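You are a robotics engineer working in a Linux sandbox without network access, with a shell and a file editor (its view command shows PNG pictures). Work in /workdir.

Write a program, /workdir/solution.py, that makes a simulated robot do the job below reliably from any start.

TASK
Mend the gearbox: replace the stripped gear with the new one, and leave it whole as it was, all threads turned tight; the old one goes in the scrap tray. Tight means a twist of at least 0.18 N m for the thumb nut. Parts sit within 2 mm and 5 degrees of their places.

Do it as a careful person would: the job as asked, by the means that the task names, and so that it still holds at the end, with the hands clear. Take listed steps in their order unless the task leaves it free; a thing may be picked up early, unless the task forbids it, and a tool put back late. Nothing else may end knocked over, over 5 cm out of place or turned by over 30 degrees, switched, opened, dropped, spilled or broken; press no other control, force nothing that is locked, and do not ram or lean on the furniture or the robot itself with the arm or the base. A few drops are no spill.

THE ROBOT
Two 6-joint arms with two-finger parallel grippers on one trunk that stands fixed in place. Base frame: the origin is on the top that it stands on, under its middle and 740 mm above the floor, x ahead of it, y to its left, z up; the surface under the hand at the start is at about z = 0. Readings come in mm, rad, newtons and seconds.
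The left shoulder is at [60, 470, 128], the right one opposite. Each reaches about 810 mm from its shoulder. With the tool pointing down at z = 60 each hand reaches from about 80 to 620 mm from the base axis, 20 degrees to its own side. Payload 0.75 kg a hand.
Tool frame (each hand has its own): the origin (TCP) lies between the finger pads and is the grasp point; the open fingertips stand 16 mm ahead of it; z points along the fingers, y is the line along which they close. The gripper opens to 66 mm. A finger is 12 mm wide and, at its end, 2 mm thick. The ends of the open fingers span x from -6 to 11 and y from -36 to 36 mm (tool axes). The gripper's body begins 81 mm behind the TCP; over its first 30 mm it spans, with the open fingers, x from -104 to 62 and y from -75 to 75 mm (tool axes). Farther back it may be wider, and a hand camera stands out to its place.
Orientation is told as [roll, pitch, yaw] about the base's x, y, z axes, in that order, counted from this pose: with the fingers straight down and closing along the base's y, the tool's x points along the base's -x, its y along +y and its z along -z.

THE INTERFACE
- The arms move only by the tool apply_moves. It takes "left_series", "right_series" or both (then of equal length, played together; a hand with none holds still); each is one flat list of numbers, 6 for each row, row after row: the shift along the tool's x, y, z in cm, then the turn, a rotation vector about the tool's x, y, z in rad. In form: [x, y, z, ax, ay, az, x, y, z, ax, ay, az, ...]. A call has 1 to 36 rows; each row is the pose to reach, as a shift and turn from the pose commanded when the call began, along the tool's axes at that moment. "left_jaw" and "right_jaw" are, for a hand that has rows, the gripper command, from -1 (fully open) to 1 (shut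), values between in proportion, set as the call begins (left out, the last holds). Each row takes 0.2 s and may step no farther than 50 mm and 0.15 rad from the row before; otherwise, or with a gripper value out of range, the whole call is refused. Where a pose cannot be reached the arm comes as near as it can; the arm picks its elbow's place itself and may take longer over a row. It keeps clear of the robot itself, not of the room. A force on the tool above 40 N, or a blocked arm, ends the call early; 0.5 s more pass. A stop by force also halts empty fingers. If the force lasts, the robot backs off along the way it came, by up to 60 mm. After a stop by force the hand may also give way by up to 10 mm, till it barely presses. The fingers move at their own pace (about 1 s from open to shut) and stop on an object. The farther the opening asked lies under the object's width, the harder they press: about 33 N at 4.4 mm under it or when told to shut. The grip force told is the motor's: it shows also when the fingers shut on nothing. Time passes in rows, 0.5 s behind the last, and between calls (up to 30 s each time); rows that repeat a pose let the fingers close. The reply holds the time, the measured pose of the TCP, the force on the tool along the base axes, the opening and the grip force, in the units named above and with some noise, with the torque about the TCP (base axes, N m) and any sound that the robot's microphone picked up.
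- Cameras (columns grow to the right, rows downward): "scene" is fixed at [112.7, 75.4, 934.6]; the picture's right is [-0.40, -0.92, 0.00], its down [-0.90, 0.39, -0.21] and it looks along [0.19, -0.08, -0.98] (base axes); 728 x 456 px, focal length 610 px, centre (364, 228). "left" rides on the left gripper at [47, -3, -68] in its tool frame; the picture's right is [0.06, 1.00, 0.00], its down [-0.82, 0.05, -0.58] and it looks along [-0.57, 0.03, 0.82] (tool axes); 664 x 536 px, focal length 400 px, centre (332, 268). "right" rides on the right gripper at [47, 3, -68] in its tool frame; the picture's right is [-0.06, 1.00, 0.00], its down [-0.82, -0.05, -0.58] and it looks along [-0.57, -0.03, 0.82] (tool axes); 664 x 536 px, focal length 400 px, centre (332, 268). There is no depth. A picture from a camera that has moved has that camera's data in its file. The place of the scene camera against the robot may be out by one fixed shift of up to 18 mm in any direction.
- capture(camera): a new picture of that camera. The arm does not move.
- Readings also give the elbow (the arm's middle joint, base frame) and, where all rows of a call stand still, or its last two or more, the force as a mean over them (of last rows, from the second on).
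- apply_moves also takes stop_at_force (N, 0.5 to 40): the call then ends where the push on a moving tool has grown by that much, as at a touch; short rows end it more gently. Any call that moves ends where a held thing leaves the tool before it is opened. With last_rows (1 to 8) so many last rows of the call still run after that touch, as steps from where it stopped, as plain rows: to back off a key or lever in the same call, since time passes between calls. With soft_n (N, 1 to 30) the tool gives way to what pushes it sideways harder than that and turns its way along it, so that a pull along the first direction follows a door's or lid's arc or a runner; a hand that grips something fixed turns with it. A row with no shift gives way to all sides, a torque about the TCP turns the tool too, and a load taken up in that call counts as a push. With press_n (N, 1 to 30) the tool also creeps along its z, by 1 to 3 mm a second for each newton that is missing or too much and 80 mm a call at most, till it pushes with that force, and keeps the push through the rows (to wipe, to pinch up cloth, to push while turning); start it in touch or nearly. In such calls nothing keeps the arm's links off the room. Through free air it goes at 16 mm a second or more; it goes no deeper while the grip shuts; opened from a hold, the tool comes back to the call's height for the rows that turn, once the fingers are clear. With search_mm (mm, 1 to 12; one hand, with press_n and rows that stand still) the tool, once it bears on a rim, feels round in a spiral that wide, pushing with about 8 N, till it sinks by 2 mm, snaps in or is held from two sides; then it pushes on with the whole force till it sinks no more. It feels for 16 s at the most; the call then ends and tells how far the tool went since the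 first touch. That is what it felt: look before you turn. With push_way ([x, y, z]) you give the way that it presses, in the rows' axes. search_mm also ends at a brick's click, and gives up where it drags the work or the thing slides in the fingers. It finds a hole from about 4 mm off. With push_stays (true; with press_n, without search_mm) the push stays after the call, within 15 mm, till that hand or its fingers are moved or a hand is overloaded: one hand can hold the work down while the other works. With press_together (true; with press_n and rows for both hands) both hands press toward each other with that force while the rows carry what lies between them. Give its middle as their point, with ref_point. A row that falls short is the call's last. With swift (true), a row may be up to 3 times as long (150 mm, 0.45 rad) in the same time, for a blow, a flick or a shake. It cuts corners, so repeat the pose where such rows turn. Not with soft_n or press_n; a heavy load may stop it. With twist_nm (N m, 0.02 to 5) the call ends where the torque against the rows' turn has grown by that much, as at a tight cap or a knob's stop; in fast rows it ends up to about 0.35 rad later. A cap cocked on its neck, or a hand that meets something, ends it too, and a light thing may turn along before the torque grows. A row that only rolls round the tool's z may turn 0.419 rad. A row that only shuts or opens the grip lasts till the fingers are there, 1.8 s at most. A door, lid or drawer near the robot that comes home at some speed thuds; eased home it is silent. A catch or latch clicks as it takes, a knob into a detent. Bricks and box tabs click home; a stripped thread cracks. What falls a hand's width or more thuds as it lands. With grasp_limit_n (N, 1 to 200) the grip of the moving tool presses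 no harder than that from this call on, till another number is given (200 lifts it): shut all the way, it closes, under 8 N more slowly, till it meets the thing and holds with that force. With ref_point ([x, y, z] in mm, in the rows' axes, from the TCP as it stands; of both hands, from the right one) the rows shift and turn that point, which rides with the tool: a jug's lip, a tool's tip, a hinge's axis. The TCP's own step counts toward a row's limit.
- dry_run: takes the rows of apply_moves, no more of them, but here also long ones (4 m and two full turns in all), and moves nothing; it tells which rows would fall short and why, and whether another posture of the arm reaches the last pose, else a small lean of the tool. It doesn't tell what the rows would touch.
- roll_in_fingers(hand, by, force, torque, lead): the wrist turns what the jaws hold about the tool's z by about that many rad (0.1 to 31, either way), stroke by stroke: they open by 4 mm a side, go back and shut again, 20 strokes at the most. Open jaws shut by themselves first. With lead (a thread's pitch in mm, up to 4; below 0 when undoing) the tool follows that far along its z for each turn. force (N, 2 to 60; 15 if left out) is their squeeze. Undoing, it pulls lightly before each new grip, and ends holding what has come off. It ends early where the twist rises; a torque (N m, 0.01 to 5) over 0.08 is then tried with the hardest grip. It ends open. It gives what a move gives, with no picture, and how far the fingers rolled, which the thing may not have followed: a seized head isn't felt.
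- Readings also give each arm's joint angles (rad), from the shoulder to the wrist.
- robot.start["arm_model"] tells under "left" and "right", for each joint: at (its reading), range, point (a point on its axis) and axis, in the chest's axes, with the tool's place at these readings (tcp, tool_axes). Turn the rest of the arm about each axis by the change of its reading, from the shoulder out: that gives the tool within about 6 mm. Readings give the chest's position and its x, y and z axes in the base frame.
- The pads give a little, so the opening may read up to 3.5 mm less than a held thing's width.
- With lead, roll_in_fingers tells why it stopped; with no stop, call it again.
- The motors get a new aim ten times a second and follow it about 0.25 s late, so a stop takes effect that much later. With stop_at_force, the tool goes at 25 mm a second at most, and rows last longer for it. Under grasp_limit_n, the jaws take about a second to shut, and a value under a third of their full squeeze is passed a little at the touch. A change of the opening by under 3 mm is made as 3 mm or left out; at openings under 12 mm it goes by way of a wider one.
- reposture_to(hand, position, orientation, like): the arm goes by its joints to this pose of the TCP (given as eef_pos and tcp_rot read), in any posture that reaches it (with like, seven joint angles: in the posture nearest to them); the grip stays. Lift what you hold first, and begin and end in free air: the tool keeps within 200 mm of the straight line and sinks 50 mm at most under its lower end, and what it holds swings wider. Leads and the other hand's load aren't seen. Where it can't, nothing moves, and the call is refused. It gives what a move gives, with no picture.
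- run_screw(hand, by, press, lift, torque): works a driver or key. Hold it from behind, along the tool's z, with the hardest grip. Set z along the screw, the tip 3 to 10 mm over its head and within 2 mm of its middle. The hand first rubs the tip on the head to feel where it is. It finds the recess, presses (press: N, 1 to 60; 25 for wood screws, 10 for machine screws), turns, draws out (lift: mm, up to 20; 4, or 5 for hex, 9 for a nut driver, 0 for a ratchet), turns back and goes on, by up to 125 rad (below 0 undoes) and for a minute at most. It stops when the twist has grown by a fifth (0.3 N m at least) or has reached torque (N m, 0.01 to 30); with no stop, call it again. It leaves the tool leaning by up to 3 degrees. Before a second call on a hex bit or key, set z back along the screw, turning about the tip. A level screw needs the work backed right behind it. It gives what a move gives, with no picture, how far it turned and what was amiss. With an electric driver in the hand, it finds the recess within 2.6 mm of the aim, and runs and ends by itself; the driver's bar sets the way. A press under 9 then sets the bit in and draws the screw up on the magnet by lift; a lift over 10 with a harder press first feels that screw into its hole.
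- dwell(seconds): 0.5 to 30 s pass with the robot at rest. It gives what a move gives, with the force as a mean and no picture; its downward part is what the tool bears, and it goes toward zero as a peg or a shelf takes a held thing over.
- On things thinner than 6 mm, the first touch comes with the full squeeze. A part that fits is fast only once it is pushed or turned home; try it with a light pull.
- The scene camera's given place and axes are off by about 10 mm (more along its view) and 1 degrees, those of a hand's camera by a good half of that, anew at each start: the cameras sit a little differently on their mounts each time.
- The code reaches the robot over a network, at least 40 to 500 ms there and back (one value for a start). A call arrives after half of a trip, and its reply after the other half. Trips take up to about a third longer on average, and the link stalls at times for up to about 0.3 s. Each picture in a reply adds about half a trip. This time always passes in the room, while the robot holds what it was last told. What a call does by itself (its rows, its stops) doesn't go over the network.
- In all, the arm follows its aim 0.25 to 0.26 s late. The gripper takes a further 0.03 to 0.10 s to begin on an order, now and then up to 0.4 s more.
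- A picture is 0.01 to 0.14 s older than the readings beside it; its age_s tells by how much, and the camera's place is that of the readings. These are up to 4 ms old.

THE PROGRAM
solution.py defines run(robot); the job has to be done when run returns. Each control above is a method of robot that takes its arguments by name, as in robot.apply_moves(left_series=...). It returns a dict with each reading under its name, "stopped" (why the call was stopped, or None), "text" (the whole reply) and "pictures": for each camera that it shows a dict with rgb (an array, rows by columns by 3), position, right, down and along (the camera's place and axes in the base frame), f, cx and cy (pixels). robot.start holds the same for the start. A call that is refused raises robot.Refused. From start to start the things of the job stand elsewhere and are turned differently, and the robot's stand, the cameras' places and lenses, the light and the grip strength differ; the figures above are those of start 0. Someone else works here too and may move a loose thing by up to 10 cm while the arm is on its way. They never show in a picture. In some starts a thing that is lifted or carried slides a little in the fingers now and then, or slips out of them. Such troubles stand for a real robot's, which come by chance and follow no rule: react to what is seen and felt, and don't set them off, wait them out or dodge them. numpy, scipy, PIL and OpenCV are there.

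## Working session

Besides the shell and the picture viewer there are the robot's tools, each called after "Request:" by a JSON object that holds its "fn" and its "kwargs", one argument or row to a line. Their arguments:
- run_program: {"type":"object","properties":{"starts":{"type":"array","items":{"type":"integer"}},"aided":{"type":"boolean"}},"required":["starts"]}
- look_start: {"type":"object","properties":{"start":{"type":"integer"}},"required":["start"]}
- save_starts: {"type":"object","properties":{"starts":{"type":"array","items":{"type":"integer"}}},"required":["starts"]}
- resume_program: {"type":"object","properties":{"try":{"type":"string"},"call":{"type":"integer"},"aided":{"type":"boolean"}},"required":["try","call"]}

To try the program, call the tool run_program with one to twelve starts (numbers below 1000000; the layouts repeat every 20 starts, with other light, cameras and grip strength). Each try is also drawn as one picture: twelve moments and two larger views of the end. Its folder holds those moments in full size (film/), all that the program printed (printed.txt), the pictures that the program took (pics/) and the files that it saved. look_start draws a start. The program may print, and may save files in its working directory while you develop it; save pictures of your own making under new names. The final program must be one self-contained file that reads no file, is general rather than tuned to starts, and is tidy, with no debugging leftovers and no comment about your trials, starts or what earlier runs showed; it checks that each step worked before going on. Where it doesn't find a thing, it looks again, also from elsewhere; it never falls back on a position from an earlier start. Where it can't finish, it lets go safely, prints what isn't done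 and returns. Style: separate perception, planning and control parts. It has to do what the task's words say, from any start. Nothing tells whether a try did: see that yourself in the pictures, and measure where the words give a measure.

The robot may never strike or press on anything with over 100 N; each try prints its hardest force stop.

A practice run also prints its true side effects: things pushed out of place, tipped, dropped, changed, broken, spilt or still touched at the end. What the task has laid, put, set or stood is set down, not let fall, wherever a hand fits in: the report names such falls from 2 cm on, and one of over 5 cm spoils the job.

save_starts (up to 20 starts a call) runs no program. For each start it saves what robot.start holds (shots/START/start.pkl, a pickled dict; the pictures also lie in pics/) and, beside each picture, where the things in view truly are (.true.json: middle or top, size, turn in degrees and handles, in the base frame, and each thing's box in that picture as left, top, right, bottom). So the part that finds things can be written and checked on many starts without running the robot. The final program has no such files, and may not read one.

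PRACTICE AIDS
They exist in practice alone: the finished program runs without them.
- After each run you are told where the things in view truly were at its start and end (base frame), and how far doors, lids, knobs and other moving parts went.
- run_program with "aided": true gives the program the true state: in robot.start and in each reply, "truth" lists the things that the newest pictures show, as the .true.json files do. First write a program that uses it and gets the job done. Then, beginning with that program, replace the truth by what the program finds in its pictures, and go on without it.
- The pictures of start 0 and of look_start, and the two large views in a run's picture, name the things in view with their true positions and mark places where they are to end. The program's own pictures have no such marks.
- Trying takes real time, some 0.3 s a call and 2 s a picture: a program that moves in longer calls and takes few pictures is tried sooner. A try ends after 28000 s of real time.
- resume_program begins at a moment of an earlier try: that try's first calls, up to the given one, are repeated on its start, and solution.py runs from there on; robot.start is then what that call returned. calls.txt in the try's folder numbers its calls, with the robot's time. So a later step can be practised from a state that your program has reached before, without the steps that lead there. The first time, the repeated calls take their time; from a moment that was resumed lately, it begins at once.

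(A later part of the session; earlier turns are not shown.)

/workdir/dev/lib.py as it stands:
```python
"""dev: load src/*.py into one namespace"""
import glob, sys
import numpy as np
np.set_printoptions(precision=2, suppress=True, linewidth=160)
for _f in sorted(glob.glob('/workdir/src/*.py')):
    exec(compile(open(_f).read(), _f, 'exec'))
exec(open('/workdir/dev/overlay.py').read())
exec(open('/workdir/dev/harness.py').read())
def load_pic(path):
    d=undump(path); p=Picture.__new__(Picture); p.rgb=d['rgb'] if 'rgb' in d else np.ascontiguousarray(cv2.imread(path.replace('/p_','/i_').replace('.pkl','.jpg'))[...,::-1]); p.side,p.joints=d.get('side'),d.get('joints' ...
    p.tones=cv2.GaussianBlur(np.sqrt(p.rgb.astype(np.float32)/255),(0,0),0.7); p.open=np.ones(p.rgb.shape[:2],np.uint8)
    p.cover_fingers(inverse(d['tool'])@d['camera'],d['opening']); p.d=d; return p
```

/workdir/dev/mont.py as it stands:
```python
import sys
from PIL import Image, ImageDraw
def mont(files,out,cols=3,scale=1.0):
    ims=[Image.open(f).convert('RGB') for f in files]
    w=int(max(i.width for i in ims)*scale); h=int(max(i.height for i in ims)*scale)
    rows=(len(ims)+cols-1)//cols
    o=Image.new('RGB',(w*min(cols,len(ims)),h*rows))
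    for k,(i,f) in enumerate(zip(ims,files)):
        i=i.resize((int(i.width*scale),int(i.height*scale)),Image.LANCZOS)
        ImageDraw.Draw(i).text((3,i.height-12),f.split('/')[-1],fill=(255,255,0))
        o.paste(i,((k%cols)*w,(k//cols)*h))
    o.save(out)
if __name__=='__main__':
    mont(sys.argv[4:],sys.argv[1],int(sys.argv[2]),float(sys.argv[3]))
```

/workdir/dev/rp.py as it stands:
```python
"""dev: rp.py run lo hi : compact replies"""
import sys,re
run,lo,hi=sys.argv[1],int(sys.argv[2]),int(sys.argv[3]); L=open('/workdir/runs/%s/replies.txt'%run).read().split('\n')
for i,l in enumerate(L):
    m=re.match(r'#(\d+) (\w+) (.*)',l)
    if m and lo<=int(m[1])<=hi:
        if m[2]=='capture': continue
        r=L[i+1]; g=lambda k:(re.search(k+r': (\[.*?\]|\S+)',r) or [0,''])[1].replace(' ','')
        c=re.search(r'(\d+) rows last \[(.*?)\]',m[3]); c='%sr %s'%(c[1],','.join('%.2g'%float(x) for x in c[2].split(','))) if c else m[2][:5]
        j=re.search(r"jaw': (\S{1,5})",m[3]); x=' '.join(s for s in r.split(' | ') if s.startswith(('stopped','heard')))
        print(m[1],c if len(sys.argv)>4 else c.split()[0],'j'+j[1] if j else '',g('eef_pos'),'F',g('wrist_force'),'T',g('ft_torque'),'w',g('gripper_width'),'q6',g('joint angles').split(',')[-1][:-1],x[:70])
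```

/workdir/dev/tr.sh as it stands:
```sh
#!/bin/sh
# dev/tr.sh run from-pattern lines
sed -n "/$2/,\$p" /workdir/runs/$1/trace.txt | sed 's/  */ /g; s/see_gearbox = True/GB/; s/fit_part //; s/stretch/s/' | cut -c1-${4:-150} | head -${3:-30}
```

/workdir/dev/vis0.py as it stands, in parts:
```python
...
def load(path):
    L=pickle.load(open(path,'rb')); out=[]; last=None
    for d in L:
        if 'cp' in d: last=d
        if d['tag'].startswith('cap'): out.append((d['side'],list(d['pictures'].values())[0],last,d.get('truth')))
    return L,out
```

```bash
cd /workdir; grep -n "STEP\|!!" runs/030_start107/trace.txt | cut -c1-120; dev/tr.sh 030_start107 "STEP 9" 40 200; for r in 102 103 105 110 112 116; do echo $r; grep -a "tighten" runs/030_start$r/trace.txt | sed 's/.*#/#/' | cut -c1-100; done
```

```text
3:#1 t4 == STEP 0 survey CK
22:#31 t108 == STEP 1 take_out left nut CK
63:#123 t285 == STEP 2 take_out right nut CK
108:#226 t479 == STEP 3 take_out bar CK
120:#251 t525 == STEP 4 take_out red gear CK
132:#276 t571 == STEP 5 take_out blue gear CK
144:#296 t608 == STEP 6 scrap stripped gear CK
170:#342 t707 == STEP 7 put_in new gear CK
189:#377 t770 == STEP 8 put_in blue gear CK
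208:#410 t828 == STEP 9 put_in red gear CK
221:#427 t866 !! fit_on the gearbox was not where it had been
239:#451 t913 !! fit_on the gearbox was not where it had been
257:#477 t963 !! fit_on the gearbox was not where it had been
275:#502 t1012 !! fit_on the gearbox was not where it had been
293:#527 t1062 !! fit_on the gearbox was not where it had been
311:#553 t1113 !! fit_on the gearbox was not where it had been
329:#577 t1160 !! fit_on the gearbox was not where it had been
#410 t828 == STEP 9 put_in red gear CK
#410 t828 choose_grasp red gear = left [ 0. 0. 24.] None
#410 t828 > pick_up red gear left [ 0. 0. 24.]
#414 t836 red gear [358.5 258.6 10.3] = [358.8 258.8 12.1] [0.97 n264 c0 d(0.1 0.4 1.8|0.1 -0.2)]
#416 t840 red gear [358.8 258.8 12.1] = [358.9 258.3 10.1] [0.98 n228 c1 d(0.4 -0.4 -2.0|-0.2 0.1)]
#417 t843 settle 0 0.62 s 382
#421 t850 red gear [359.4 258.5 120.4] = [359.5 258.4 119.2] [0.95 n177 c2 d(0.2 -0.0 -1.2|-0.2 0.4)]
#421 t850 > fit_on red gear
#423 t854 red gear [311.2 33.6 123.8] = [311.1 33.7 123.9] [0.94 n178 c0 d(-0.1 -0.0 0.1|0.2 -0.0)]
#423 t854 see_gearbox = False [0.87 n33 c0 d(-0.4 0.3 -0.1|0.0 0.0)] [0.45 n72 c1 d(-2.1 1.9 -0.0|0.0 0.0)] [0.33 n100 c1 d(-4.9 0.4 0.0|0.0 -0.0)] [0.88 n33 c0 d(-0.7 0.2 -0.0|-0.0 0.0)]
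#423 t854 > find_gearbox
#425 t859 see_gearbox 300 3.14 = False [0.67 n60 c1 d(0.9 1.1 -0.0|0.0 0.0)] [0.35 n118 c8 d(-0.2 -14.1 0.1|0.0 0.0)] [0.27 n83 c4 d(-0.2 2.1 0.0|-0.0 0.0)] [0.66 n61 c0 d(1.0 1.0 0.0|-0.0 0.1)]
#427 t866 see_gearbox 300 3.14 = True [0.86 n109 c0 d(-0.0 1.0 0.1|0.0 -0.0)]
#427 t866 !! fit_on the gearbox was not where it had been
#427 t866 > recover
#427 t866 > lay_aside red gear
#427 t866 choose_spot left red gear [ 1.2 -0. 25.4] [248.3 45.6 208.6] None = [340. 267. 10.] [340.8 266.4 35.4]
#430 t874 red gear [340.2 268.2 32.3] = [340.2 268.2 32.4] [0.96 n177 c0 d(0.1 0.0 0.1|-0.1 -0.2)]
#431 t878 > let_go red gear
#435 t882 red gear [339. 267.5 9.2] = [338.7 268.1 10.6] [0.97 n242 c0 d(-0.6 0.3 1.4|-0.0 0.1)]
#435 t882 choose_grasp red gear = left [ 0. 0. 24.] None
#435 t882 > pick_up red gear left [ 0. 0. 24.]
#439 t890 red gear [338.7 268.1 10.6] = [338.7 268.5 12.4] [0.97 n262 c0 d(-0.3 0.3 1.8|0.1 -0.2)]
#441 t893 red gear [338.7 268.5 12.4] = [339.2 267.8 10.3] [0.98 n231 c1 d(0.8 -0.2 -2.1|-0.1 0.2)]
#442 t897 settle 0 0.63 s 361
#446 t903 red gear [338.9 269.3 121.2] = [339. 269.1 120.1] [0.96 n173 c1 d(0.2 -0.1 -1.1|-0.1 0.2)]
#446 t903 > fit_on red gear
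#449 t908 red gear [312.8 33.3 122.1] = [312.8 33.4 122.1] [0.94 n173 c0 d(-0.1 0.0 -0.0|0.1 0.1)]
#449 t908 see_gearbox = False [0.87 n34 c0 d(-0.6 -0.4 -0.1|-0.0 -0.0)] [0.48 n37 c2 d(-4.4 3.9 -0.0|-0.0 -0.0)] [0.44 n45 c5 d(-10.6 -1.6 -0.1|0.0 0.0)] [0.93 n30 c1 d(-4.2 -0.1 -0.1|0.0 0.0)]
#449 t908 > find_gearbox
#451 t913 see_gearbox 300 3.14 = True [0.79 n61 c0 d(-0.4 -0.3 0.0|-0.0 -0.0)]
#451 t913 !! fit_on the gearbox was not where it had been
#451 t913 > recover
#451 t913 > lay_aside red gear
#451 t913 choose_spot left red gear [-0.1 -0.1 24.6] [279.3 129.7 209.7] None = [340. 267. 10.] [339.9 267.1 34.6]
#454 t919 red gear [339.1 266.6 30.8] = [339.1 266.7 31. ] [0.95 n173 c0 d(-0.0 0.0 0.1|-0.0 -0.2)]
#455 t923 > let_go red gear
#459 t928 red gear [339. 266.8 9.3] = [338.5 267.5 10.8] [0.97 n238 c0 d(-0.7 0.3 1.5|-0.1 0.1)]
#459 t928 choose_grasp red gear = left [ 0. 0. 24.] None
#459 t928 > pick_up red gear left [ 0. 0. 24.]
102
#736 t1501   tighten left nut = 0.27
#887 t1784   tighten right nut = 0.36
103
#602 t1023   tighten left nut = 0.28
#732 t1233   tighten right nut = 0.30
105
#749 t1538   tighten left nut = 0.31
#873 t1769   tighten right nut = 0.31
110
#621 t1050   tighten left nut = 0.27
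#751 t1244   tighten right nut = 0.29
112
#577 t1234   tighten left nut = 0.29
#720 t1510   tighten right nut = 0.28
116
#645 t1312   tighten left nut = 0.33
#803 t1601   tighten right nut = 0.28
```

```bash
cd /workdir; cat dev/overlay.py; cat dev/y2.py | head -40; python3 dev/mont.py /tmp/m.png 2 0.9 runs/030_start107/i_423.jpg runs/030_start107/i_449.jpg
```

```text
def overlay(picture, items, scale=2, crop=None, mask=True):
    """items: (shapes, seen, colour)"""
    img = cv2.resize(picture.rgb, None, fx=scale, fy=scale, interpolation=cv2.INTER_CUBIC)
    if mask:
        cs, _ = cv2.findContours(cv2.resize(picture.open, None, fx=scale, fy=scale, interpolation=cv2.INTER_NEAREST), cv2.RETR_LIST, cv2.CHAIN_APPROX_SIMPLE)
        cv2.drawContours(img, cs, -1, (255, 0, 255), 1)
    for shapes, seen, colour in items:
        pts, _ = visible_edges(picture, shapes, seen)
        for u in picture.pixels(carry(seen, pts)):
            cv2.circle(img, tuple(int(v) for v in ((u + .5) * scale - .5) * 16), 16, colour, -1, cv2.LINE_AA, 4)
    if crop is not None:
        x0, y0, x1, y1 = [int(c * scale) for c in crop]
        img = img[max(y0,0):y1, max(x0,0):x1]
    return img
def save_rgb(path, img):
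    cv2.imwrite(path, img[..., ::-1])
exec(open('/workdir/dev/lib.py').read())
import re
def bench_at(run,p):
    b=B[run]; b.calibration=p.d['cal']
    for q,(nm,seated,place,grip,lost) in zip(b.parts,p.d['parts']): q.seated,q.place,q.grip,q.lost=seated,place,grip,lost
    return b
B={}; cases=[]
for run in sorted(glob.glob('runs/02[89]_start1*')):
    B[run]=undump(run+'/ck_1.pkl').bench
    ns={int(m[1]) for l in open(run+'/trace.txt') for m in [re.match(r'#(\d+) t\d+ +(fit_part|find_lying) +scrap tray',l)] if m}
    for n in sorted(ns)[1:]:
        cases.append((run,n,load_pic('%s/p_%03d.pkl'%(run,n))))
def true_in_belief(p,name,box_truth):
    t=[t for t in p.d['truth'] if t['name']==name][0]; return flat_pose(*t['centre'][:2],10,np.radians(t['yaw']))
for nm,shapes in (('old',TRAY.shapes),('sil',[Block((-50,-50,0),(50,50,26),1.0)]),('sil+in',[Block((-50,-50,0),(50,50,26),1.0),Lines(square(47,26))])):
    R=[]
    for run,n,p in cases:
        b=bench_at(run,p); w=true_in_belief(p,'scrap tray',None); T=b.tray; T.kind=copy(TRAY); T.kind.shapes=shapes; T.kind.share=0
        others=[Placed(b.gearbox_shapes(p,T),inverse(w)@b.gearbox,shown=False)]
        f=fit_thing(p,T.kind,inverse(p.camera)@w,spread(6,6,3,.02,.02,.05),others); g=p.camera@f.seen; R.append((f.share,f.count,*(g[:3,3]-w[:3,3])))
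    R=np.array(R); print(nm,'share',np.sort(R[:,0])[:8],'z',R[:,4].mean().round(1),R[:,4].std().round(1),'xy',np.sort(np.linalg.norm(R[:,2:4],axis=1))[-6:], 'pairdiff',np.abs(R[0:-1:2,2:4]-R[1::2,2:4]).max(1))
```

View /tmp/m.png

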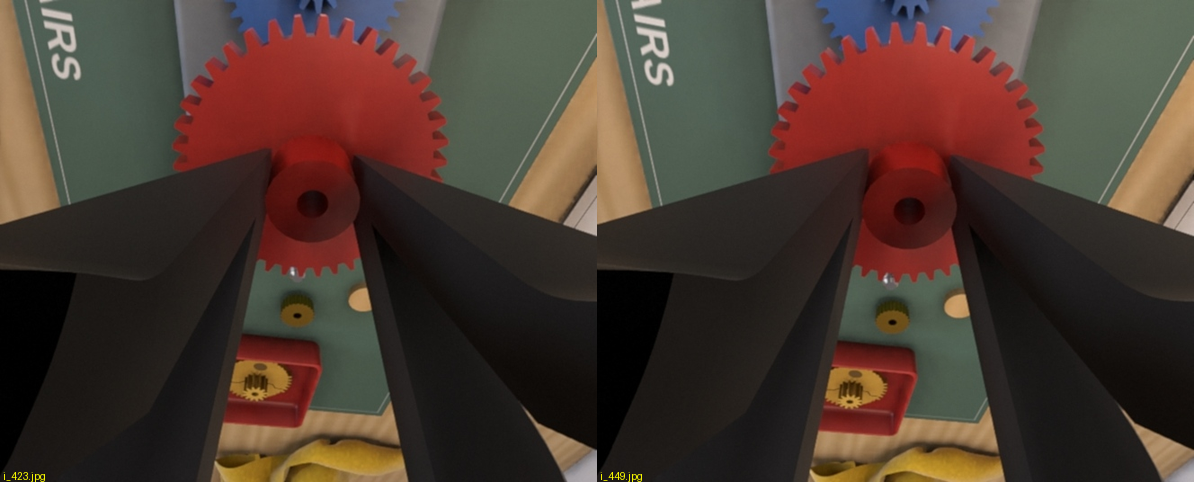

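```bash
cd /workdir; grep -n "STEP\|!!" runs/030_start111/trace.txt | cut -c1-120; dev/tr.sh 030_start111 "STEP 3" 34 200; ls runs/030_start111 | grep -v "^[ip]_\|ck_"
```

```text
3:#1 t4 == STEP 0 survey CK
22:#31 t110 == STEP 1 take_out left nut CK
64:#116 t271 !! lay_aside the part slipped out of the fingers
69:#122 t282 == STEP 2 take_out right nut CK
114:#233 t482 == STEP 3 take_out bar CK
120:#242 t499 !! pick_up the part slipped out of the fingers
181:#287 t644 !! find the bar is not to be seen
241:#331 t779 !! find the bar is not to be seen
302:#375 t918 !! find the bar is not to be seen
366:#419 t1049 !! find the bar is not to be seen
427:#463 t1185 !! find the bar is not to be seen
493:#507 t1329 !! find the bar is not to be seen
#233 t482 == STEP 3 take_out bar CK
#233 t482 choose_grasp bar None = right [ 0. 0. 17.5] None
#233 t482 > pick_up bar right [ 0. 0. 17.5]
#236 t488 GB [0.98 n304 c0 d(-0.6 0.7 0.1|0.0 0.0)]
#238 t490 GB [0.97 n297 c1 d(0.2 -0.0 0.0|0.0 -0.0)]
#239 t493 settle 0 0.59 s 522
#242 t499 !! pick_up the part slipped out of the fingers
#242 t499 > recover
#244 t502 > find bar
#246 t504 see_gearbox = False [0.53 n325 c2 d(-1.5 0.5 -0.2|-0.0 -0.2)] [0.53 n325 c0 d(-0.3 0.4 0.1|0.0 -0.0)] [0.46 n294 c19 d(8.7 19.4 -0.0|0.0 0.0)] [0.54 n325 c0 d(-0.1 0.5 0.1|0.0 0.0)]
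#246 t504 bar [239.1 108.3 10. ] = None [0.31 n159 c1 d(1.5 -1.7 -1.7|-0.2 -1.2)]
#246 t504 bar [291.6 115.8 10. ] = None [0.26 n149 c1 d(2.3 2.5 -0.6|-0.3 -0.1)]
#246 t504 find_lying bar 200.00 = False
#248 t522 see_gearbox = False [0.57 n285 c2 d(0.0 -3.1 -0.2|0.0 -0.0)] [0.57 n285 c7 d(-3.1 -7.5 -0.1|0.1 -0.0)] [0.28 n294 c8 d(11.9 7.3 0.0|-0.0 0.0)] [0.57 n285 c1 d(0.1 -3.1 -0.2|0.1 -0.0)]
#248 t522 bar [196.6 -69.2 10. ] = None [0.24 n131 c4 d(-0.4 0.5 -0.7|0.0 -1.1)]
#248 t522 find_lying bar 200.00 = False
#251 t543 see_gearbox = False [0.47 n307 c7 d(-0.1 5.9 0.8|0.2 -0.1)] [0.51 n275 c2 d(0.1 -6.0 0.1|-0.0 0.0)] [0.48 n290 c9 d(6.9 1.3 0.4|0.0 0.0)] [0.46 n304 c3 d(0.0 7.5 0.3|0.1 0.0)]
#251 t543 bar [314.1 25.8 10. ] = None [0.29 n137 c3 d(-0.2 4.1 5.8|-0.2 -0.6)]
#251 t543 find_lying bar 200.00 = False
#254 t558 see_gearbox = False [0.70 n368 c1 d(0.7 0.8 -0.1|0.1 0.1)] [0.70 n368 c2 d(4.7 1.0 -0.0|0.0 0.1)] [0.36 n343 c6 d(7.2 -8.5 -0.7|0.0 0.0)] [0.70 n368 c1 d(0.7 0.8 -0.1|0.0 0.1)]
#254 t558 find_lying bar 310.00 = False
#257 t570 see_gearbox = False [0.63 n310 c1 d(-0.8 0.8 0.3|0.0 0.1)] [0.58 n306 c7 d(-3.0 10.2 0.1|-0.0 -0.0)] [0.58 n304 c15 d(17.2 3.2 0.1|-0.0 -0.0)] [0.58 n306 c3 d(-2.6 6.3 0.1|-0.0 -0.0)]
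#257 t570 bar [229.1 193.3 10. ] = None [0.35 n304 c3 d(2.8 -0.3 -2.4|-1.4 -0.1)]
#257 t570 find_lying bar 310.00 = False
#259 t581 see_gearbox = False [0.70 n354 c0 d(-0.4 0.3 0.1|0.0 0.0)] [0.70 n354 c1 d(-0.5 4.3 0.2|-0.0 -0.0)] [0.51 n90 c6 d(0.8 11.6 0.0|-0.0 0.0)] [0.70 n354 c0 d(-0.4 0.3 0.2|-0.0 -0.0)]
#259 t581 bar [496.6 220.8 10. ] = None [0.46 n322 c6 d(0.7 -0.0 -1.0|0.2 2.3)]
#259 t581 bar [501.6 250.8 10. ] = None [0.49 n322 c2 d(0.1 -2.7 -0.6|1.0 0.6)]
#259 t581 find_lying bar 310.00 = False
#261 t588 GB [0.74 n140 c2 d(-4.5 0.9 -0.1|0.0 -0.0)]
#261 t588 bar [253.2 -13. 85. ] = None [0.78 n142 c28 d(2.0 -3.0 10.2|-1.8 1.2)]
#261 t588 bar [501.6 220.8 10. ] = None [0.44 n322 c3 d(1.8 2.6 2.8|0.0 1.5)]
#261 t588 bar [506.6 258.3 10. ] = None [0.51 n322 c3 d(1.0 -5.1 -4.7|0.6 -0.0)]
#261 t588 bar [511.6 278.3 10. ] = None [0.39 n322 c2 d(-0.5 -3.7 -0.3|0.2 -0.2)]
#261 t588 find_lying bar 310.00 = False
calls.txt
film
film.png
pics
printed.txt
replies.txt
solution.py
trace.txt
```

```bash
cd /workdir; python3 dev/rp.py 030_start111 110 122 1; python3 dev/rp.py 030_start111 236 245 1; echo; grep -n "STEP 3" runs/029_start111/trace.txt; dev/tr.sh 029_start111 "STEP 3" 8;  dev/tr.sh 030_start111 "#11[0-9] " 14
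```

```text
110 1r -0.056,-0.061,-0.0072,0.0041,-0.0032,0.00098  [243.7,68.6,122.9] F [1.5,-2.1,-0.7] T [0.09,0.02,0.0] w 34.5 q6 -2.894 
111 4r 0,0,0,0,0,0 j1.0} [243.7,68.3,122.6] F [1.2,-3.5,0.0] T [0.04,0.02,-0.01] w 24.0 q6 -2.894 
112 15r 0,0,0,0,0,0.48  [243.8,68.6,123.0] F [0.3,-1.6,0.6] T [-0.05,0.02,-0.02] w 24.0 q6 2.901 
113 8r 0.29,0.16,-3,0.0026,0.019,0.014  [243.5,69.7,144.8] F [-0.4,0.8,-2.3] T [-0.04,0.03,0.03] w 24.0 q6 2.904 
115 34r -10,-4.5,-0.34,-0.019,0.00017,2.6  [262.6,173.4,145.4] F [1.6,-4.0,-0.7] T [0.01,0.03,0.03] w 24.0 q6 0.082 
116 7r 0.18,1.1,9.4,-0.015,0.021,-0.028  [266.2,174.9,58.7] F [0.5,-0.5,1.9] T [0.04,0.04,0.01] w 0.0 q6 0.08 stopped in row 7 (left hand): the held thing left the tool; the comman
117 3r 0,0,0,0,0,0 j-0.09 [266.0,175.1,58.6] F [-0.4,0.9,0.5] T [-0.02,-0.02,-0.01] w 36.1 q6 0.08 
118 16r -0.4,-0.92,-9.5,0.015,-0.033,0.02  [265.1,174.0,146.5] F [0.6,0.2,-3.2] T [-0.04,-0.05,-0.02] w 36.1 q6 0.082 
119 repos  [265.3,173.8,146.6] F [1.0,-0.8,0.2] T [0.03,0.05,-0.01] w 36.1 q6 0.082 
120 6r 6.4,-0.075,-8.8,-0.0041,-0.0066,0.13 j-1.0} [224.9,228.3,228.4] F [0.0,-0.7,-1.7] T [-0.01,-0.03,0.06] w 66.0 q6 -0.019 
122 1r 0,0,0,0,0,0  [225.0,228.2,228.9] F [0.5,-0.8,-1.7] T [-0.03,-0.05,0.04] w 66.0 q6 -0.019 
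237 5r 0.34,-0.57,4.3,-0.01,0.028,0.023  [252.7,-32.1,128.7] F [-0.3,0.1,3.0] T [-0.05,0.09,-0.05] w 49.5 q6 -0.393 
239 6r -0.36,0.1,2.5,0.0031,-0.0054,-0.0074  [253.3,-30.4,104.4] F [-0.1,1.1,2.0] T [-0.07,-0.02,-0.04] w 49.5 q6 -0.394 
240 1r -0.09,-0.034,-0.69,0.0032,-0.012,0.0011  [252.9,-31.1,104.2] F [-1.4,-0.6,-0.7] T [-0.04,0.01,-0.03] w 49.5 q6 -0.394 
241 4r 0,0,0,0,0,0 j1.0} [253.2,-30.6,104.1] F [0.2,0.0,0.1] T [0.07,-0.02,-0.02] w 29.7 q6 -0.394 
242 12r 0.18,0.034,-4.3,0.0046,-0.01,0.0012  [252.6,-32.3,135.9] F [-0.8,0.6,-2.9] T [0.02,-0.01,-0.07] w 0.0 q6 -0.394 stopped in row 12 (right hand): the held thing left the tool; the comm
243 3r 0,0,0,0,0,0 j-0.09 [253.4,-32.0,136.0] F [0.5,1.7,0.4] T [-0.03,0.05,0.02] w 36.1 q6 -0.394 
244 repos  [253.2,-32.7,136.1] F [-2.3,-4.0,-1.3] T [0.06,0.05,-0.03] w 36.1 q6 -0.394 
245 7r 6,3,-8.9,0.0029,-0.013,0.39 j-1.0} [227.6,-86.6,224.4] F [3.1,4.6,-0.1] T [0.05,0.0,0.05] w 66.0 q6 0.003 

116:#230 t470 == STEP 3 take_out bar CK
#230 t470 == STEP 3 take_out bar CK
#230 t470 choose_grasp bar None = right [ 0. 0. 17.5] None
#230 t470 > pick_up bar right [ 0. 0. 17.5]
#233 t476 GB [0.97 n306 c0 d(-0.4 0.8 0.1|0.0 0.0)]
#235 t479 GB [0.97 n294 c3 d(-0.3 -0.3 0.2|0.0 -0.0)]
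#236 t481 settle 0 0.43 s 521
#239 t487 !! pick_up the part slipped out of the fingers
#239 t487 > recover
#111 t254 regrip left nut 2.90 = 6.00
#114 t260 left nut [253.1 77. 120.8] = [253. 77.3 120.9] [0.96 n128 c0 d(-0.3 -0.1 0.0|0.2 -0.0)]
#114 t260 > lay_aside left nut
#114 t260 choose_spot left left nut [-0.1 0. 19.9] [253. 77.3 120.9] None = [271. 183. 10.] [271. 183.1 29.9]
#116 t271 !! lay_aside the part slipped out of the fingers
#116 t271 > recover
#119 t278 > find left nut
#121 t280 left nut [271.6 185.8 10. ] = [272.5 184.9 11. ] [0.96 n111 c0 d(-1.2 -0.4 1.0|-0.0 0.0)]
#121 t280 find_lying left nut 200.00 = True
#122 t282 == STEP 2 take_out right nut CK
#122 t282 choose_grasp right nut None = right [ 0. 0. 19.5] None
#122 t282 > pick_up right nut right [ 0. 0. 19.5]
#125 t290 GB [0.94 n436 c1 d(0.1 0.8 -0.4|0.0 -0.0)]
#127 t293 GB [0.94 n410 c2 d(-0.3 -0.1 -0.2|0.0 -0.0)]
```

```bash
cd /workdir; python3 dev/mont.py /tmp/m.png 2 0.9 runs/030_start111/i_238.jpg runs/030_start111/i_246.jpg; grep -a "stopped:" runs/0{28,29,30}_*/replies.txt | grep -av "twist\|torque" | sed 's/replies.txt:.*stopped:/ /' | cut -c1-140
```

```text
(no output)
```

View /tmp/m.png

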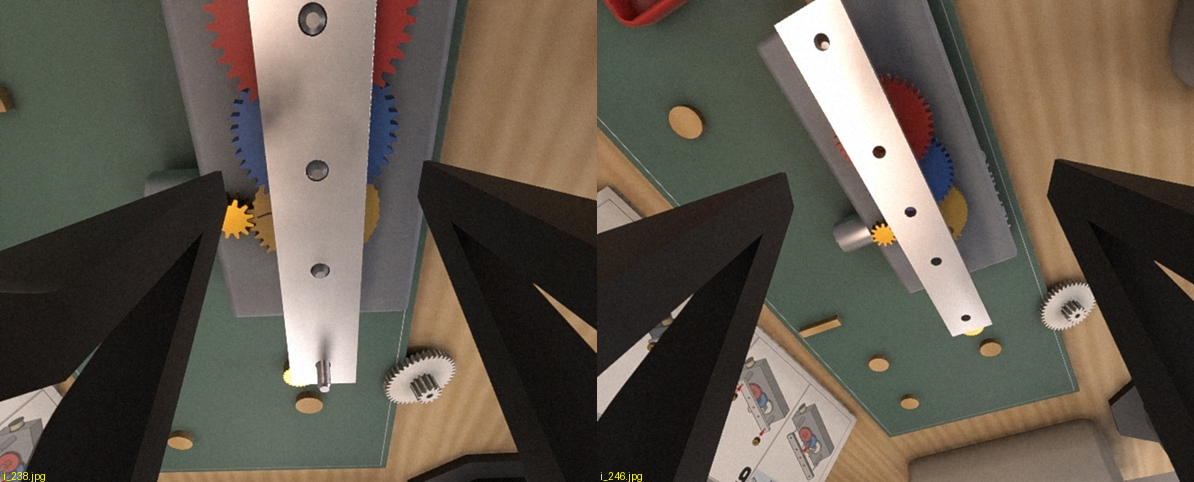

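```bash
cd /workdir; grep -a "!!" runs/0{28,29,30}_*/trace.txt | sed 's/runs.//; s/.trace.txt//' | awk '{k=$1; sub(/:.*/,"",k); $1="";$2=""; c[k" "$0]++} END{for(x in c) print c[x], x}' | sort -k2 | cut -c1-140; cat dev/sl.py; python3 dev/sl.py runs/030* | cut -c1-170; cat runs/030_start110/printed.txt
```

```text
5 028_start100   !! pick_up the bar has been moved
2 028_start100   !! pick_up the bar is not where it was
3 028_start104   !! fit_on the bar does not go on
2 028_start104   !! pick_up the bar has been moved
2 028_start104   !! pick_up the bar is not where it was
6 028_start109   !! fit_on the bar does not go on
1 028_start109   !! pick_up the bar has been moved
1 028_start109   !! pick_up the new gear has been moved
7 029_start101   !! regrip the left nut cannot be made out on its stud
7 029_start106   !! regrip the left nut cannot be made out on its stud
7 029_start108   !! regrip the left nut cannot be made out on its stud
5 029_start111   !! find the bar is not to be seen
1 029_start111   !! pick_up the bar is not where it was
1 029_start111   !! pick_up the part slipped out of the fingers
7 029_start115   !! regrip the right nut cannot be made out on its stud
2 029_start118   !! lay_in_tray something is in the way under the stripped gear
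7 029_start118   !! regrip the left nut cannot be made out on its stud
7 029_start119   !! regrip the left nut cannot be made out on its stud
1 030_start102   !! unscrew the right nut does not come loose
5 030_start105   !! lay_in_tray something is in the way under the stripped gear
7 030_start107   !! fit_on the gearbox was not where it had been
1 030_start110   !! pick_up the blue gear has been moved
1 030_start110   !! pick_up the part slipped out of the fingers
6 030_start111   !! find the bar is not to be seen
1 030_start111   !! lay_aside the part slipped out of the fingers
1 030_start111   !! pick_up the part slipped out of the fingers
"""dev: slides of held parts (truth against tool), and moves of lying things"""
exec(open('/workdir/dev/lib.py').read())
NAME={'left nut':'thumb nut','right nut':'thumb nut','bar':'bridge bar'}
for d in sys.argv[1:]:
    last={}; lastg={}; prevheld=None
    for f in sorted(glob.glob(d+'/p_*.pkl'),key=lambda f:int(f.split('_')[-1][:-4])):
        p=undump(f); n=int(f.split('_')[-1][:-4]); held=[q for q in p['parts'] if q[3] is not None]
        hn=NAME.get(held[0][0],held[0][0]) if held else None
        if held:
            g=held[0][3]
            if held[0][0] in lastg:
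                e=change_between(lastg[held[0][0]][1],turned_like(g,lastg[held[0][0]][1]) if 'bar' not in hn else g)
                if np.linalg.norm(e[:3])>1.5 or np.abs(e[3:]).max()>.05: print(d[-3:],lastg[held[0][0]][0],'slide',held[0][0],e[:3].round(1),np.degrees(e[3:]).round(0))
            lastg={held[0][0]:(n,g)}
        else: lastg={}
        for t in p['truth'] or []:
            k=t['name']
            if k in ('thumb nut','scrap') or 'centre' not in t: continue
            c=np.array(t['centre'])
            if k==hn: last.pop(k,None); continue
            if k in last and np.linalg.norm(c-last[k])>4: print(d[-3:],n,'moved',k,last[k],'->',c,t.get('tilt'))
            last[k]=c
102 536 slide blue gear [ 1.1 -0.5 -0.9] [-2. -4.  0.]
102 752 slide right nut [ 0.5 -0.3 -1.7] [-0.  0. -0.]
110 380 moved blue gear [184. 153.  10.] -> [182. 203.  10.] 0
111 246 moved bridge bar [247. -23.  89.] -> [246. -25. 109.] 0
112 591 slide right nut [ 0.3 -0.2 -1.6] [0. 0. 0.]
Setback: the blue gear has been moved.
Setback: the part slipped out of the fingers.
real 1746 s
```

```bash
cd /workdir; dev/tr.sh 030_start105 "STEP 6" 60 170 | grep -v "GB \[" | head -50; dev/tr.sh 030_start102 "STEP 2" 90 170 | grep "regrip\|!!\|STEP" | head -30
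```

```text
#290 t642 == STEP 6 scrap stripped gear CK
#290 t642 choose_grasp stripped gear = left [ 0. 0. 24.] right
#290 t642 > pick_up stripped gear left [ 0. 0. 24.]
#302 t664 settle 5 0.46 s 438
#306 t673 stripped gear [274.7 116.2 122.7] = [274.7 116.2 122.8] [0.72 n180 c0 d(0.0 -0.0 0.1|0.0 0.3)]
#306 t673 > lay_aside stripped gear right
#306 t673 choose_spot left stripped gear [-0.1 -0. 24.7] [274.7 116.2 122.8] right = [127. 6. 0.] [127. 6.3 24.7]
#309 t680 stripped gear [127.5 5.7 27. ] = [127.5 5.7 27. ] [0.66 n180 c0 d(-0.0 -0.0 0.0|0.1 0.0)]
#310 t685 > let_go stripped gear
#314 t690 stripped gear [127.7 5.7 0.1] = [127.6 5.9 0.4] [0.70 n243 c0 d(-0.2 -0.0 0.3|0.1 0.1)]
#314 t690 choose_grasp stripped gear = right [ 0. 0. 24.] None
#314 t690 > pick_up stripped gear right [ 0. 0. 24.]
#319 t707 stripped gear [127.6 5.9 0.4] = [128.4 6.5 0.1] [0.79 n264 c0 d(-0.4 0.9 -0.3|-0.1 -0.3)]
#321 t710 stripped gear [128.4 6.5 0.1] = [128.5 6.5 -0.2] [0.72 n226 c0 d(-0.0 0.0 -0.3|0.0 -0.0)]
#327 t721 settle 5 0.59 s 492
#331 t728 stripped gear [128.4 6.5 120.4] = [128.4 6.6 120.1] [0.67 n174 c0 d(-0.1 0.0 -0.2|-0.3 -0.1)]
#331 t728 > lay_in_tray stripped gear
#333 t732 scrap tray [ 307.1 -200. 10. ] = [ 310.3 -200.5 8.4] [0.97 n84 c3 d(-3.2 0.6 -1.6|-0.3 -0.5)]
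#333 t732 find_lying scrap tray 140 = True
#336 t738 stripped gear [ 310.4 -200.5 59.8] = [ 310.4 -200.6 59.9] [0.74 n173 c0 d(0.1 0.0 0.1|-0.0 -0.1)]
#336 t738 scrap tray [ 310.3 -200.5 8.4] = [ 309.6 -198.9 5.8] [0.93 n64 c1 d(0.7 -1.6 -2.6|-0.3 -0.9)]
#338 t745 !! lay_in_tray something is in the way under the stripped gear
#338 t745 > recover
#339 t750 > lay_aside stripped gear
#339 t750 choose_spot right stripped gear [ 0.9 -0. 23.5] [ 308.7 -199.2 121.2] None = [ 214. -204. 10.] [ 214.2 -203.3 33.5]
#342 t755 stripped gear [ 213.4 -204.5 34.7] = [ 213.2 -204.7 34.9] [0.67 n173 c0 d(0.2 -0.1 0.2|-0.3 -0.6)]
#343 t759 > let_go stripped gear
#347 t764 stripped gear [ 214. -204.4 10.8] = [ 213.7 -204.3 10.9] [0.76 n238 c0 d(-0.1 -0.3 0.1|-0.1 0.1)]
#347 t764 choose_grasp stripped gear = right [ 0. 0. 24.] None
#347 t764 > pick_up stripped gear right [ 0. 0. 24.]
#351 t772 stripped gear [ 213.7 -204.3 10.9] = [ 213.9 -204.2 11.2] [0.81 n264 c0 d(-0.1 0.2 0.3|0.2 -0.2)]
#353 t776 stripped gear [ 213.9 -204.2 11.2] = [ 214.1 -204.3 11.1] [0.76 n220 c0 d(0.1 0.3 -0.1|0.1 0.1)]
#354 t779 settle 0 0.55 s 325
#358 t786 stripped gear [ 213.6 -205.2 122.6] = [ 213.7 -205.3 122.5] [0.69 n174 c0 d(0.1 0.1 -0.1|0.1 -0.5)]
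#358 t786 > lay_in_tray stripped gear
#360 t789 scrap tray [ 306.6 -195.9 10. ] = None [0.49 n61 c4 d(-2.2 2.0 -0.7|0.5 -0.7)]
#360 t789 scrap tray [ 309.6 -216.9 10. ] = None [0.46 n113 c10 d(-3.8 -10.5 -2.9|-0.2 -1.0)]
#360 t789 find_lying scrap tray 140 = False
#363 t796 stripped gear [ 309.7 -198.8 58.2] = [ 309.8 -198.7 58.3] [0.75 n174 c0 d(-0.1 -0.0 0.1|0.1 0.3)]
#363 t796 scrap tray [ 309.6 -198.9 5.8] = [ 310.2 -198.3 5.9] [0.93 n61 c0 d(-0.5 -0.6 0.1|0.0 -0.1)]
#365 t802 !! lay_in_tray something is in the way under the stripped gear
#365 t802 > recover
#366 t807 > lay_aside stripped gear
#366 t807 choose_spot right stripped gear [ 0.4 -0.1 24.5] [ 310.1 -197.9 121.3] None = [ 217. -195. 10.] [ 217.1 -194.7 34.5]
#369 t812 stripped gear [ 216.1 -194.9 34.2] = [ 216.1 -195.1 34.2] [0.69 n174 c0 d(0.2 -0.0 -0.1|-0.1 -0.5)]
#370 t816 > let_go stripped gear
#374 t821 stripped gear [ 217.3 -195.1 11. ] = [ 216.7 -195.4 10.9] [0.76 n241 c0 d(0.3 -0.6 -0.1|0.0 0.1)]
#374 t821 choose_grasp stripped gear = right [ 0. 0. 24.] None
#374 t821 > pick_up stripped gear right [ 0. 0. 24.]
#378 t830 stripped gear [ 216.7 -195.4 10.9] = [ 216.6 -194.8 11.5] [0.80 n264 c0 d(-0.6 -0.2 0.6|0.0 -0.1)]
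#132 t314 == STEP 2 take_out right nut CK
#150 t350 regrip right nut 2.90 = -1.20
#158 t366 regrip right nut 2.90 = -0.38
#171 t390 regrip right nut 2.90 = 0.48
#185 t416 regrip right nut 2.90 = 1.37
#197 t439 regrip right nut 2.90 = 2.27
#207 t458 regrip right nut 2.90 = 3.20
#216 t476 regrip right nut 2.90 = 4.08
#230 t502 regrip right nut 2.90 = 4.58
#241 t523 regrip right nut 2.90 = 4.43
#250 t541 regrip right nut 2.90 = 4.51
#259 t559 regrip right nut 2.90 = 4.65
#273 t585 regrip right nut 2.90 = 4.50
#284 t606 regrip right nut 2.90 = 4.44
#295 t627 regrip right nut 2.90 = 4.48
#307 t650 regrip right nut 2.90 = 4.61
#318 t671 regrip right nut 2.90 = 4.51
#321 t678 !! unscrew the right nut does not come loose
#335 t707 regrip right nut 2.90 = 4.75
#344 t725 regrip right nut 2.90 = 4.61
```

```bash
cd /workdir; python3 - <<'E'
import json,glob,re
for s in range(20):
    T=json.load(open(sorted(glob.glob('shots/%d/pics/*scene.true.json'%s))[0]))
    T=T if isinstance(T,list) else T.get('things',T)
    if s==0: print([t['name'] for t in T]); print(T[0])
    print(s,[(t['name'][:6],t.get('centre'),t.get('tilt')) for t in T if t['name'] in('scrap tray','new gear')])
for f in sorted(glob.glob('runs/0[23][890]_start*/trace.txt')):
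    o=[]
    for side in('left','right'):
        h=[float(x) for x in re.findall(r'regrip %s nut 2.90 = (\S+)'%side,open(f).read())]
        if h:o.append((h[0],h[-1],len(h)))
    print(f[5:17],o)
E
```

```text
['gearbox housing', 'new gear', 'blue gear', 'red gear', 'bridge bar', 'thumb nut', 'thumb nut', 'stripped gear', 'scrap', 'scrap tray', 'repair board', 'gearbox leaflet', 'duster']
{'name': 'gearbox housing', 'centre': [326.0, 35.0, 58.0], 'size': [246.0, 137.0, 95.0], 'yaw': -100.0, 'tilt': 0, 'foot_top_z': [10.0, 105.0], 'box': [262, 177, 432, 281]}
0 [('new ge', [167.0, 261.0, 16.0], 13), ('scrap ', [324.0, -168.0, 23.0], 0)]
1 [('new ge', [339.0, 263.0, 20.0], 0), ('scrap ', [368.0, -200.0, 23.0], 0)]
2 [('new ge', [309.0, 336.0, 20.0], 0), ('scrap ', [325.0, -168.0, 23.0], 0)]
3 [('new ge', [215.0, 221.0, 16.0], 12), ('scrap ', [375.0, -218.0, 23.0], 0)]
4 [('new ge', [353.0, 188.0, 24.0], 7), ('scrap ', [385.0, -257.0, 23.0], 0)]
5 [('new ge', [280.0, 346.0, 20.0], 0), ('scrap ', [304.0, -200.0, 23.0], 0)]
6 [('new ge', [285.0, 345.0, 20.0], 0), ('scrap ', [312.0, -187.0, 23.0], 0)]
7 [('new ge', [287.0, 315.0, 20.0], 0), ('scrap ', [308.0, -218.0, 23.0], 0)]
8 [('new ge', [326.0, 271.0, 24.0], 8), ('scrap ', [374.0, -221.0, 23.0], 0)]
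9 [('new ge', [286.0, 163.0, 20.0], 0), ('scrap ', [329.0, -344.0, 23.0], 0)]
10 [('new ge', [326.0, 323.0, 20.0], 0), ('scrap ', [384.0, -190.0, 23.0], 0)]
11 [('new ge', [170.0, 210.0, 17.0], 13), ('scrap ', [312.0, -228.0, 23.0], 0)]
12 [('new ge', [313.0, 368.0, 20.0], 0), ('scrap ', [384.0, -170.0, 23.0], 0)]
13 [('new ge', [284.0, 361.0, 20.0], 0), ('scrap ', [331.0, -174.0, 23.0], 0)]
14 [('new ge', [348.0, 266.0, 20.0], 0), ('scrap ', [373.0, -234.0, 23.0], 0)]
15 [('new ge', [336.0, 261.0, 20.0], 0), ('scrap ', [369.0, -223.0, 23.0], 0)]
16 [('new ge', [339.0, 280.0, 20.0], 0), ('scrap ', [384.0, -208.0, 23.0], 0)]
17 [('new ge', [225.0, 221.0, 20.0], 0), ('scrap ', [377.0, -195.0, 23.0], 0)]
18 [('new ge', [255.0, 206.0, 23.0], 7), ('scrap ', [332.0, -291.0, 23.0], 0)]
19 [('new ge', [304.0, 260.0, 27.0], 0), ('scrap ', [381.0, -196.0, 23.0], 0)]
028_start100 [(0.45, 5.9, 7), (-0.49, 5.58, 8)]
028_start104 [(0.3, 5.73, 7), (-0.71, 5.25, 8)]
028_start109 [(-0.8, 5.51, 8), (-1.43, 4.76, 13)]
029_start101 [(-0.83, 4.81, 9), (-0.77, 5.21, 9)]
029_start106 [(-0.1, 5.97, 8), (-0.96, 4.99, 9)]
029_start108 [(0.11, 5.82, 8), (-1.4, 4.75, 13)]
029_start111 [(-0.31, 5.68, 8), (-0.87, 5.01, 9)]
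029_start115 [(0.03, 5.63, 7), (-0.38, 5.49, 8)]
029_start118 [(0.02, 5.84, 8), (-1.14, 4.77, 9)]
029_start119 [(0.26, 6.09, 7), (-1.17, 5.09, 9)]
030_start102 [(-0.2, 5.69, 8), (-1.2, 4.75, 20)]
030_start103 [(0.61, 6.02, 7), (-1.04, 4.75, 9)]
030_start105 [(-0.11, 5.78, 8), (-0.15, 5.65, 8)]
030_start107 [(0.09, 5.68, 7), (-0.28, 5.7, 8)]
030_start110 [(0.54, 5.94, 7), (0.02, 5.92, 8)]
030_start111 [(-0.04, 6.0, 8), (-0.63, 5.28, 8)]
030_start112 [(-0.0, 5.95, 8), (-0.6, 5.17, 9)]
030_start116 [(0.04, 5.8, 8), (-0.36, 5.79, 8)]
```

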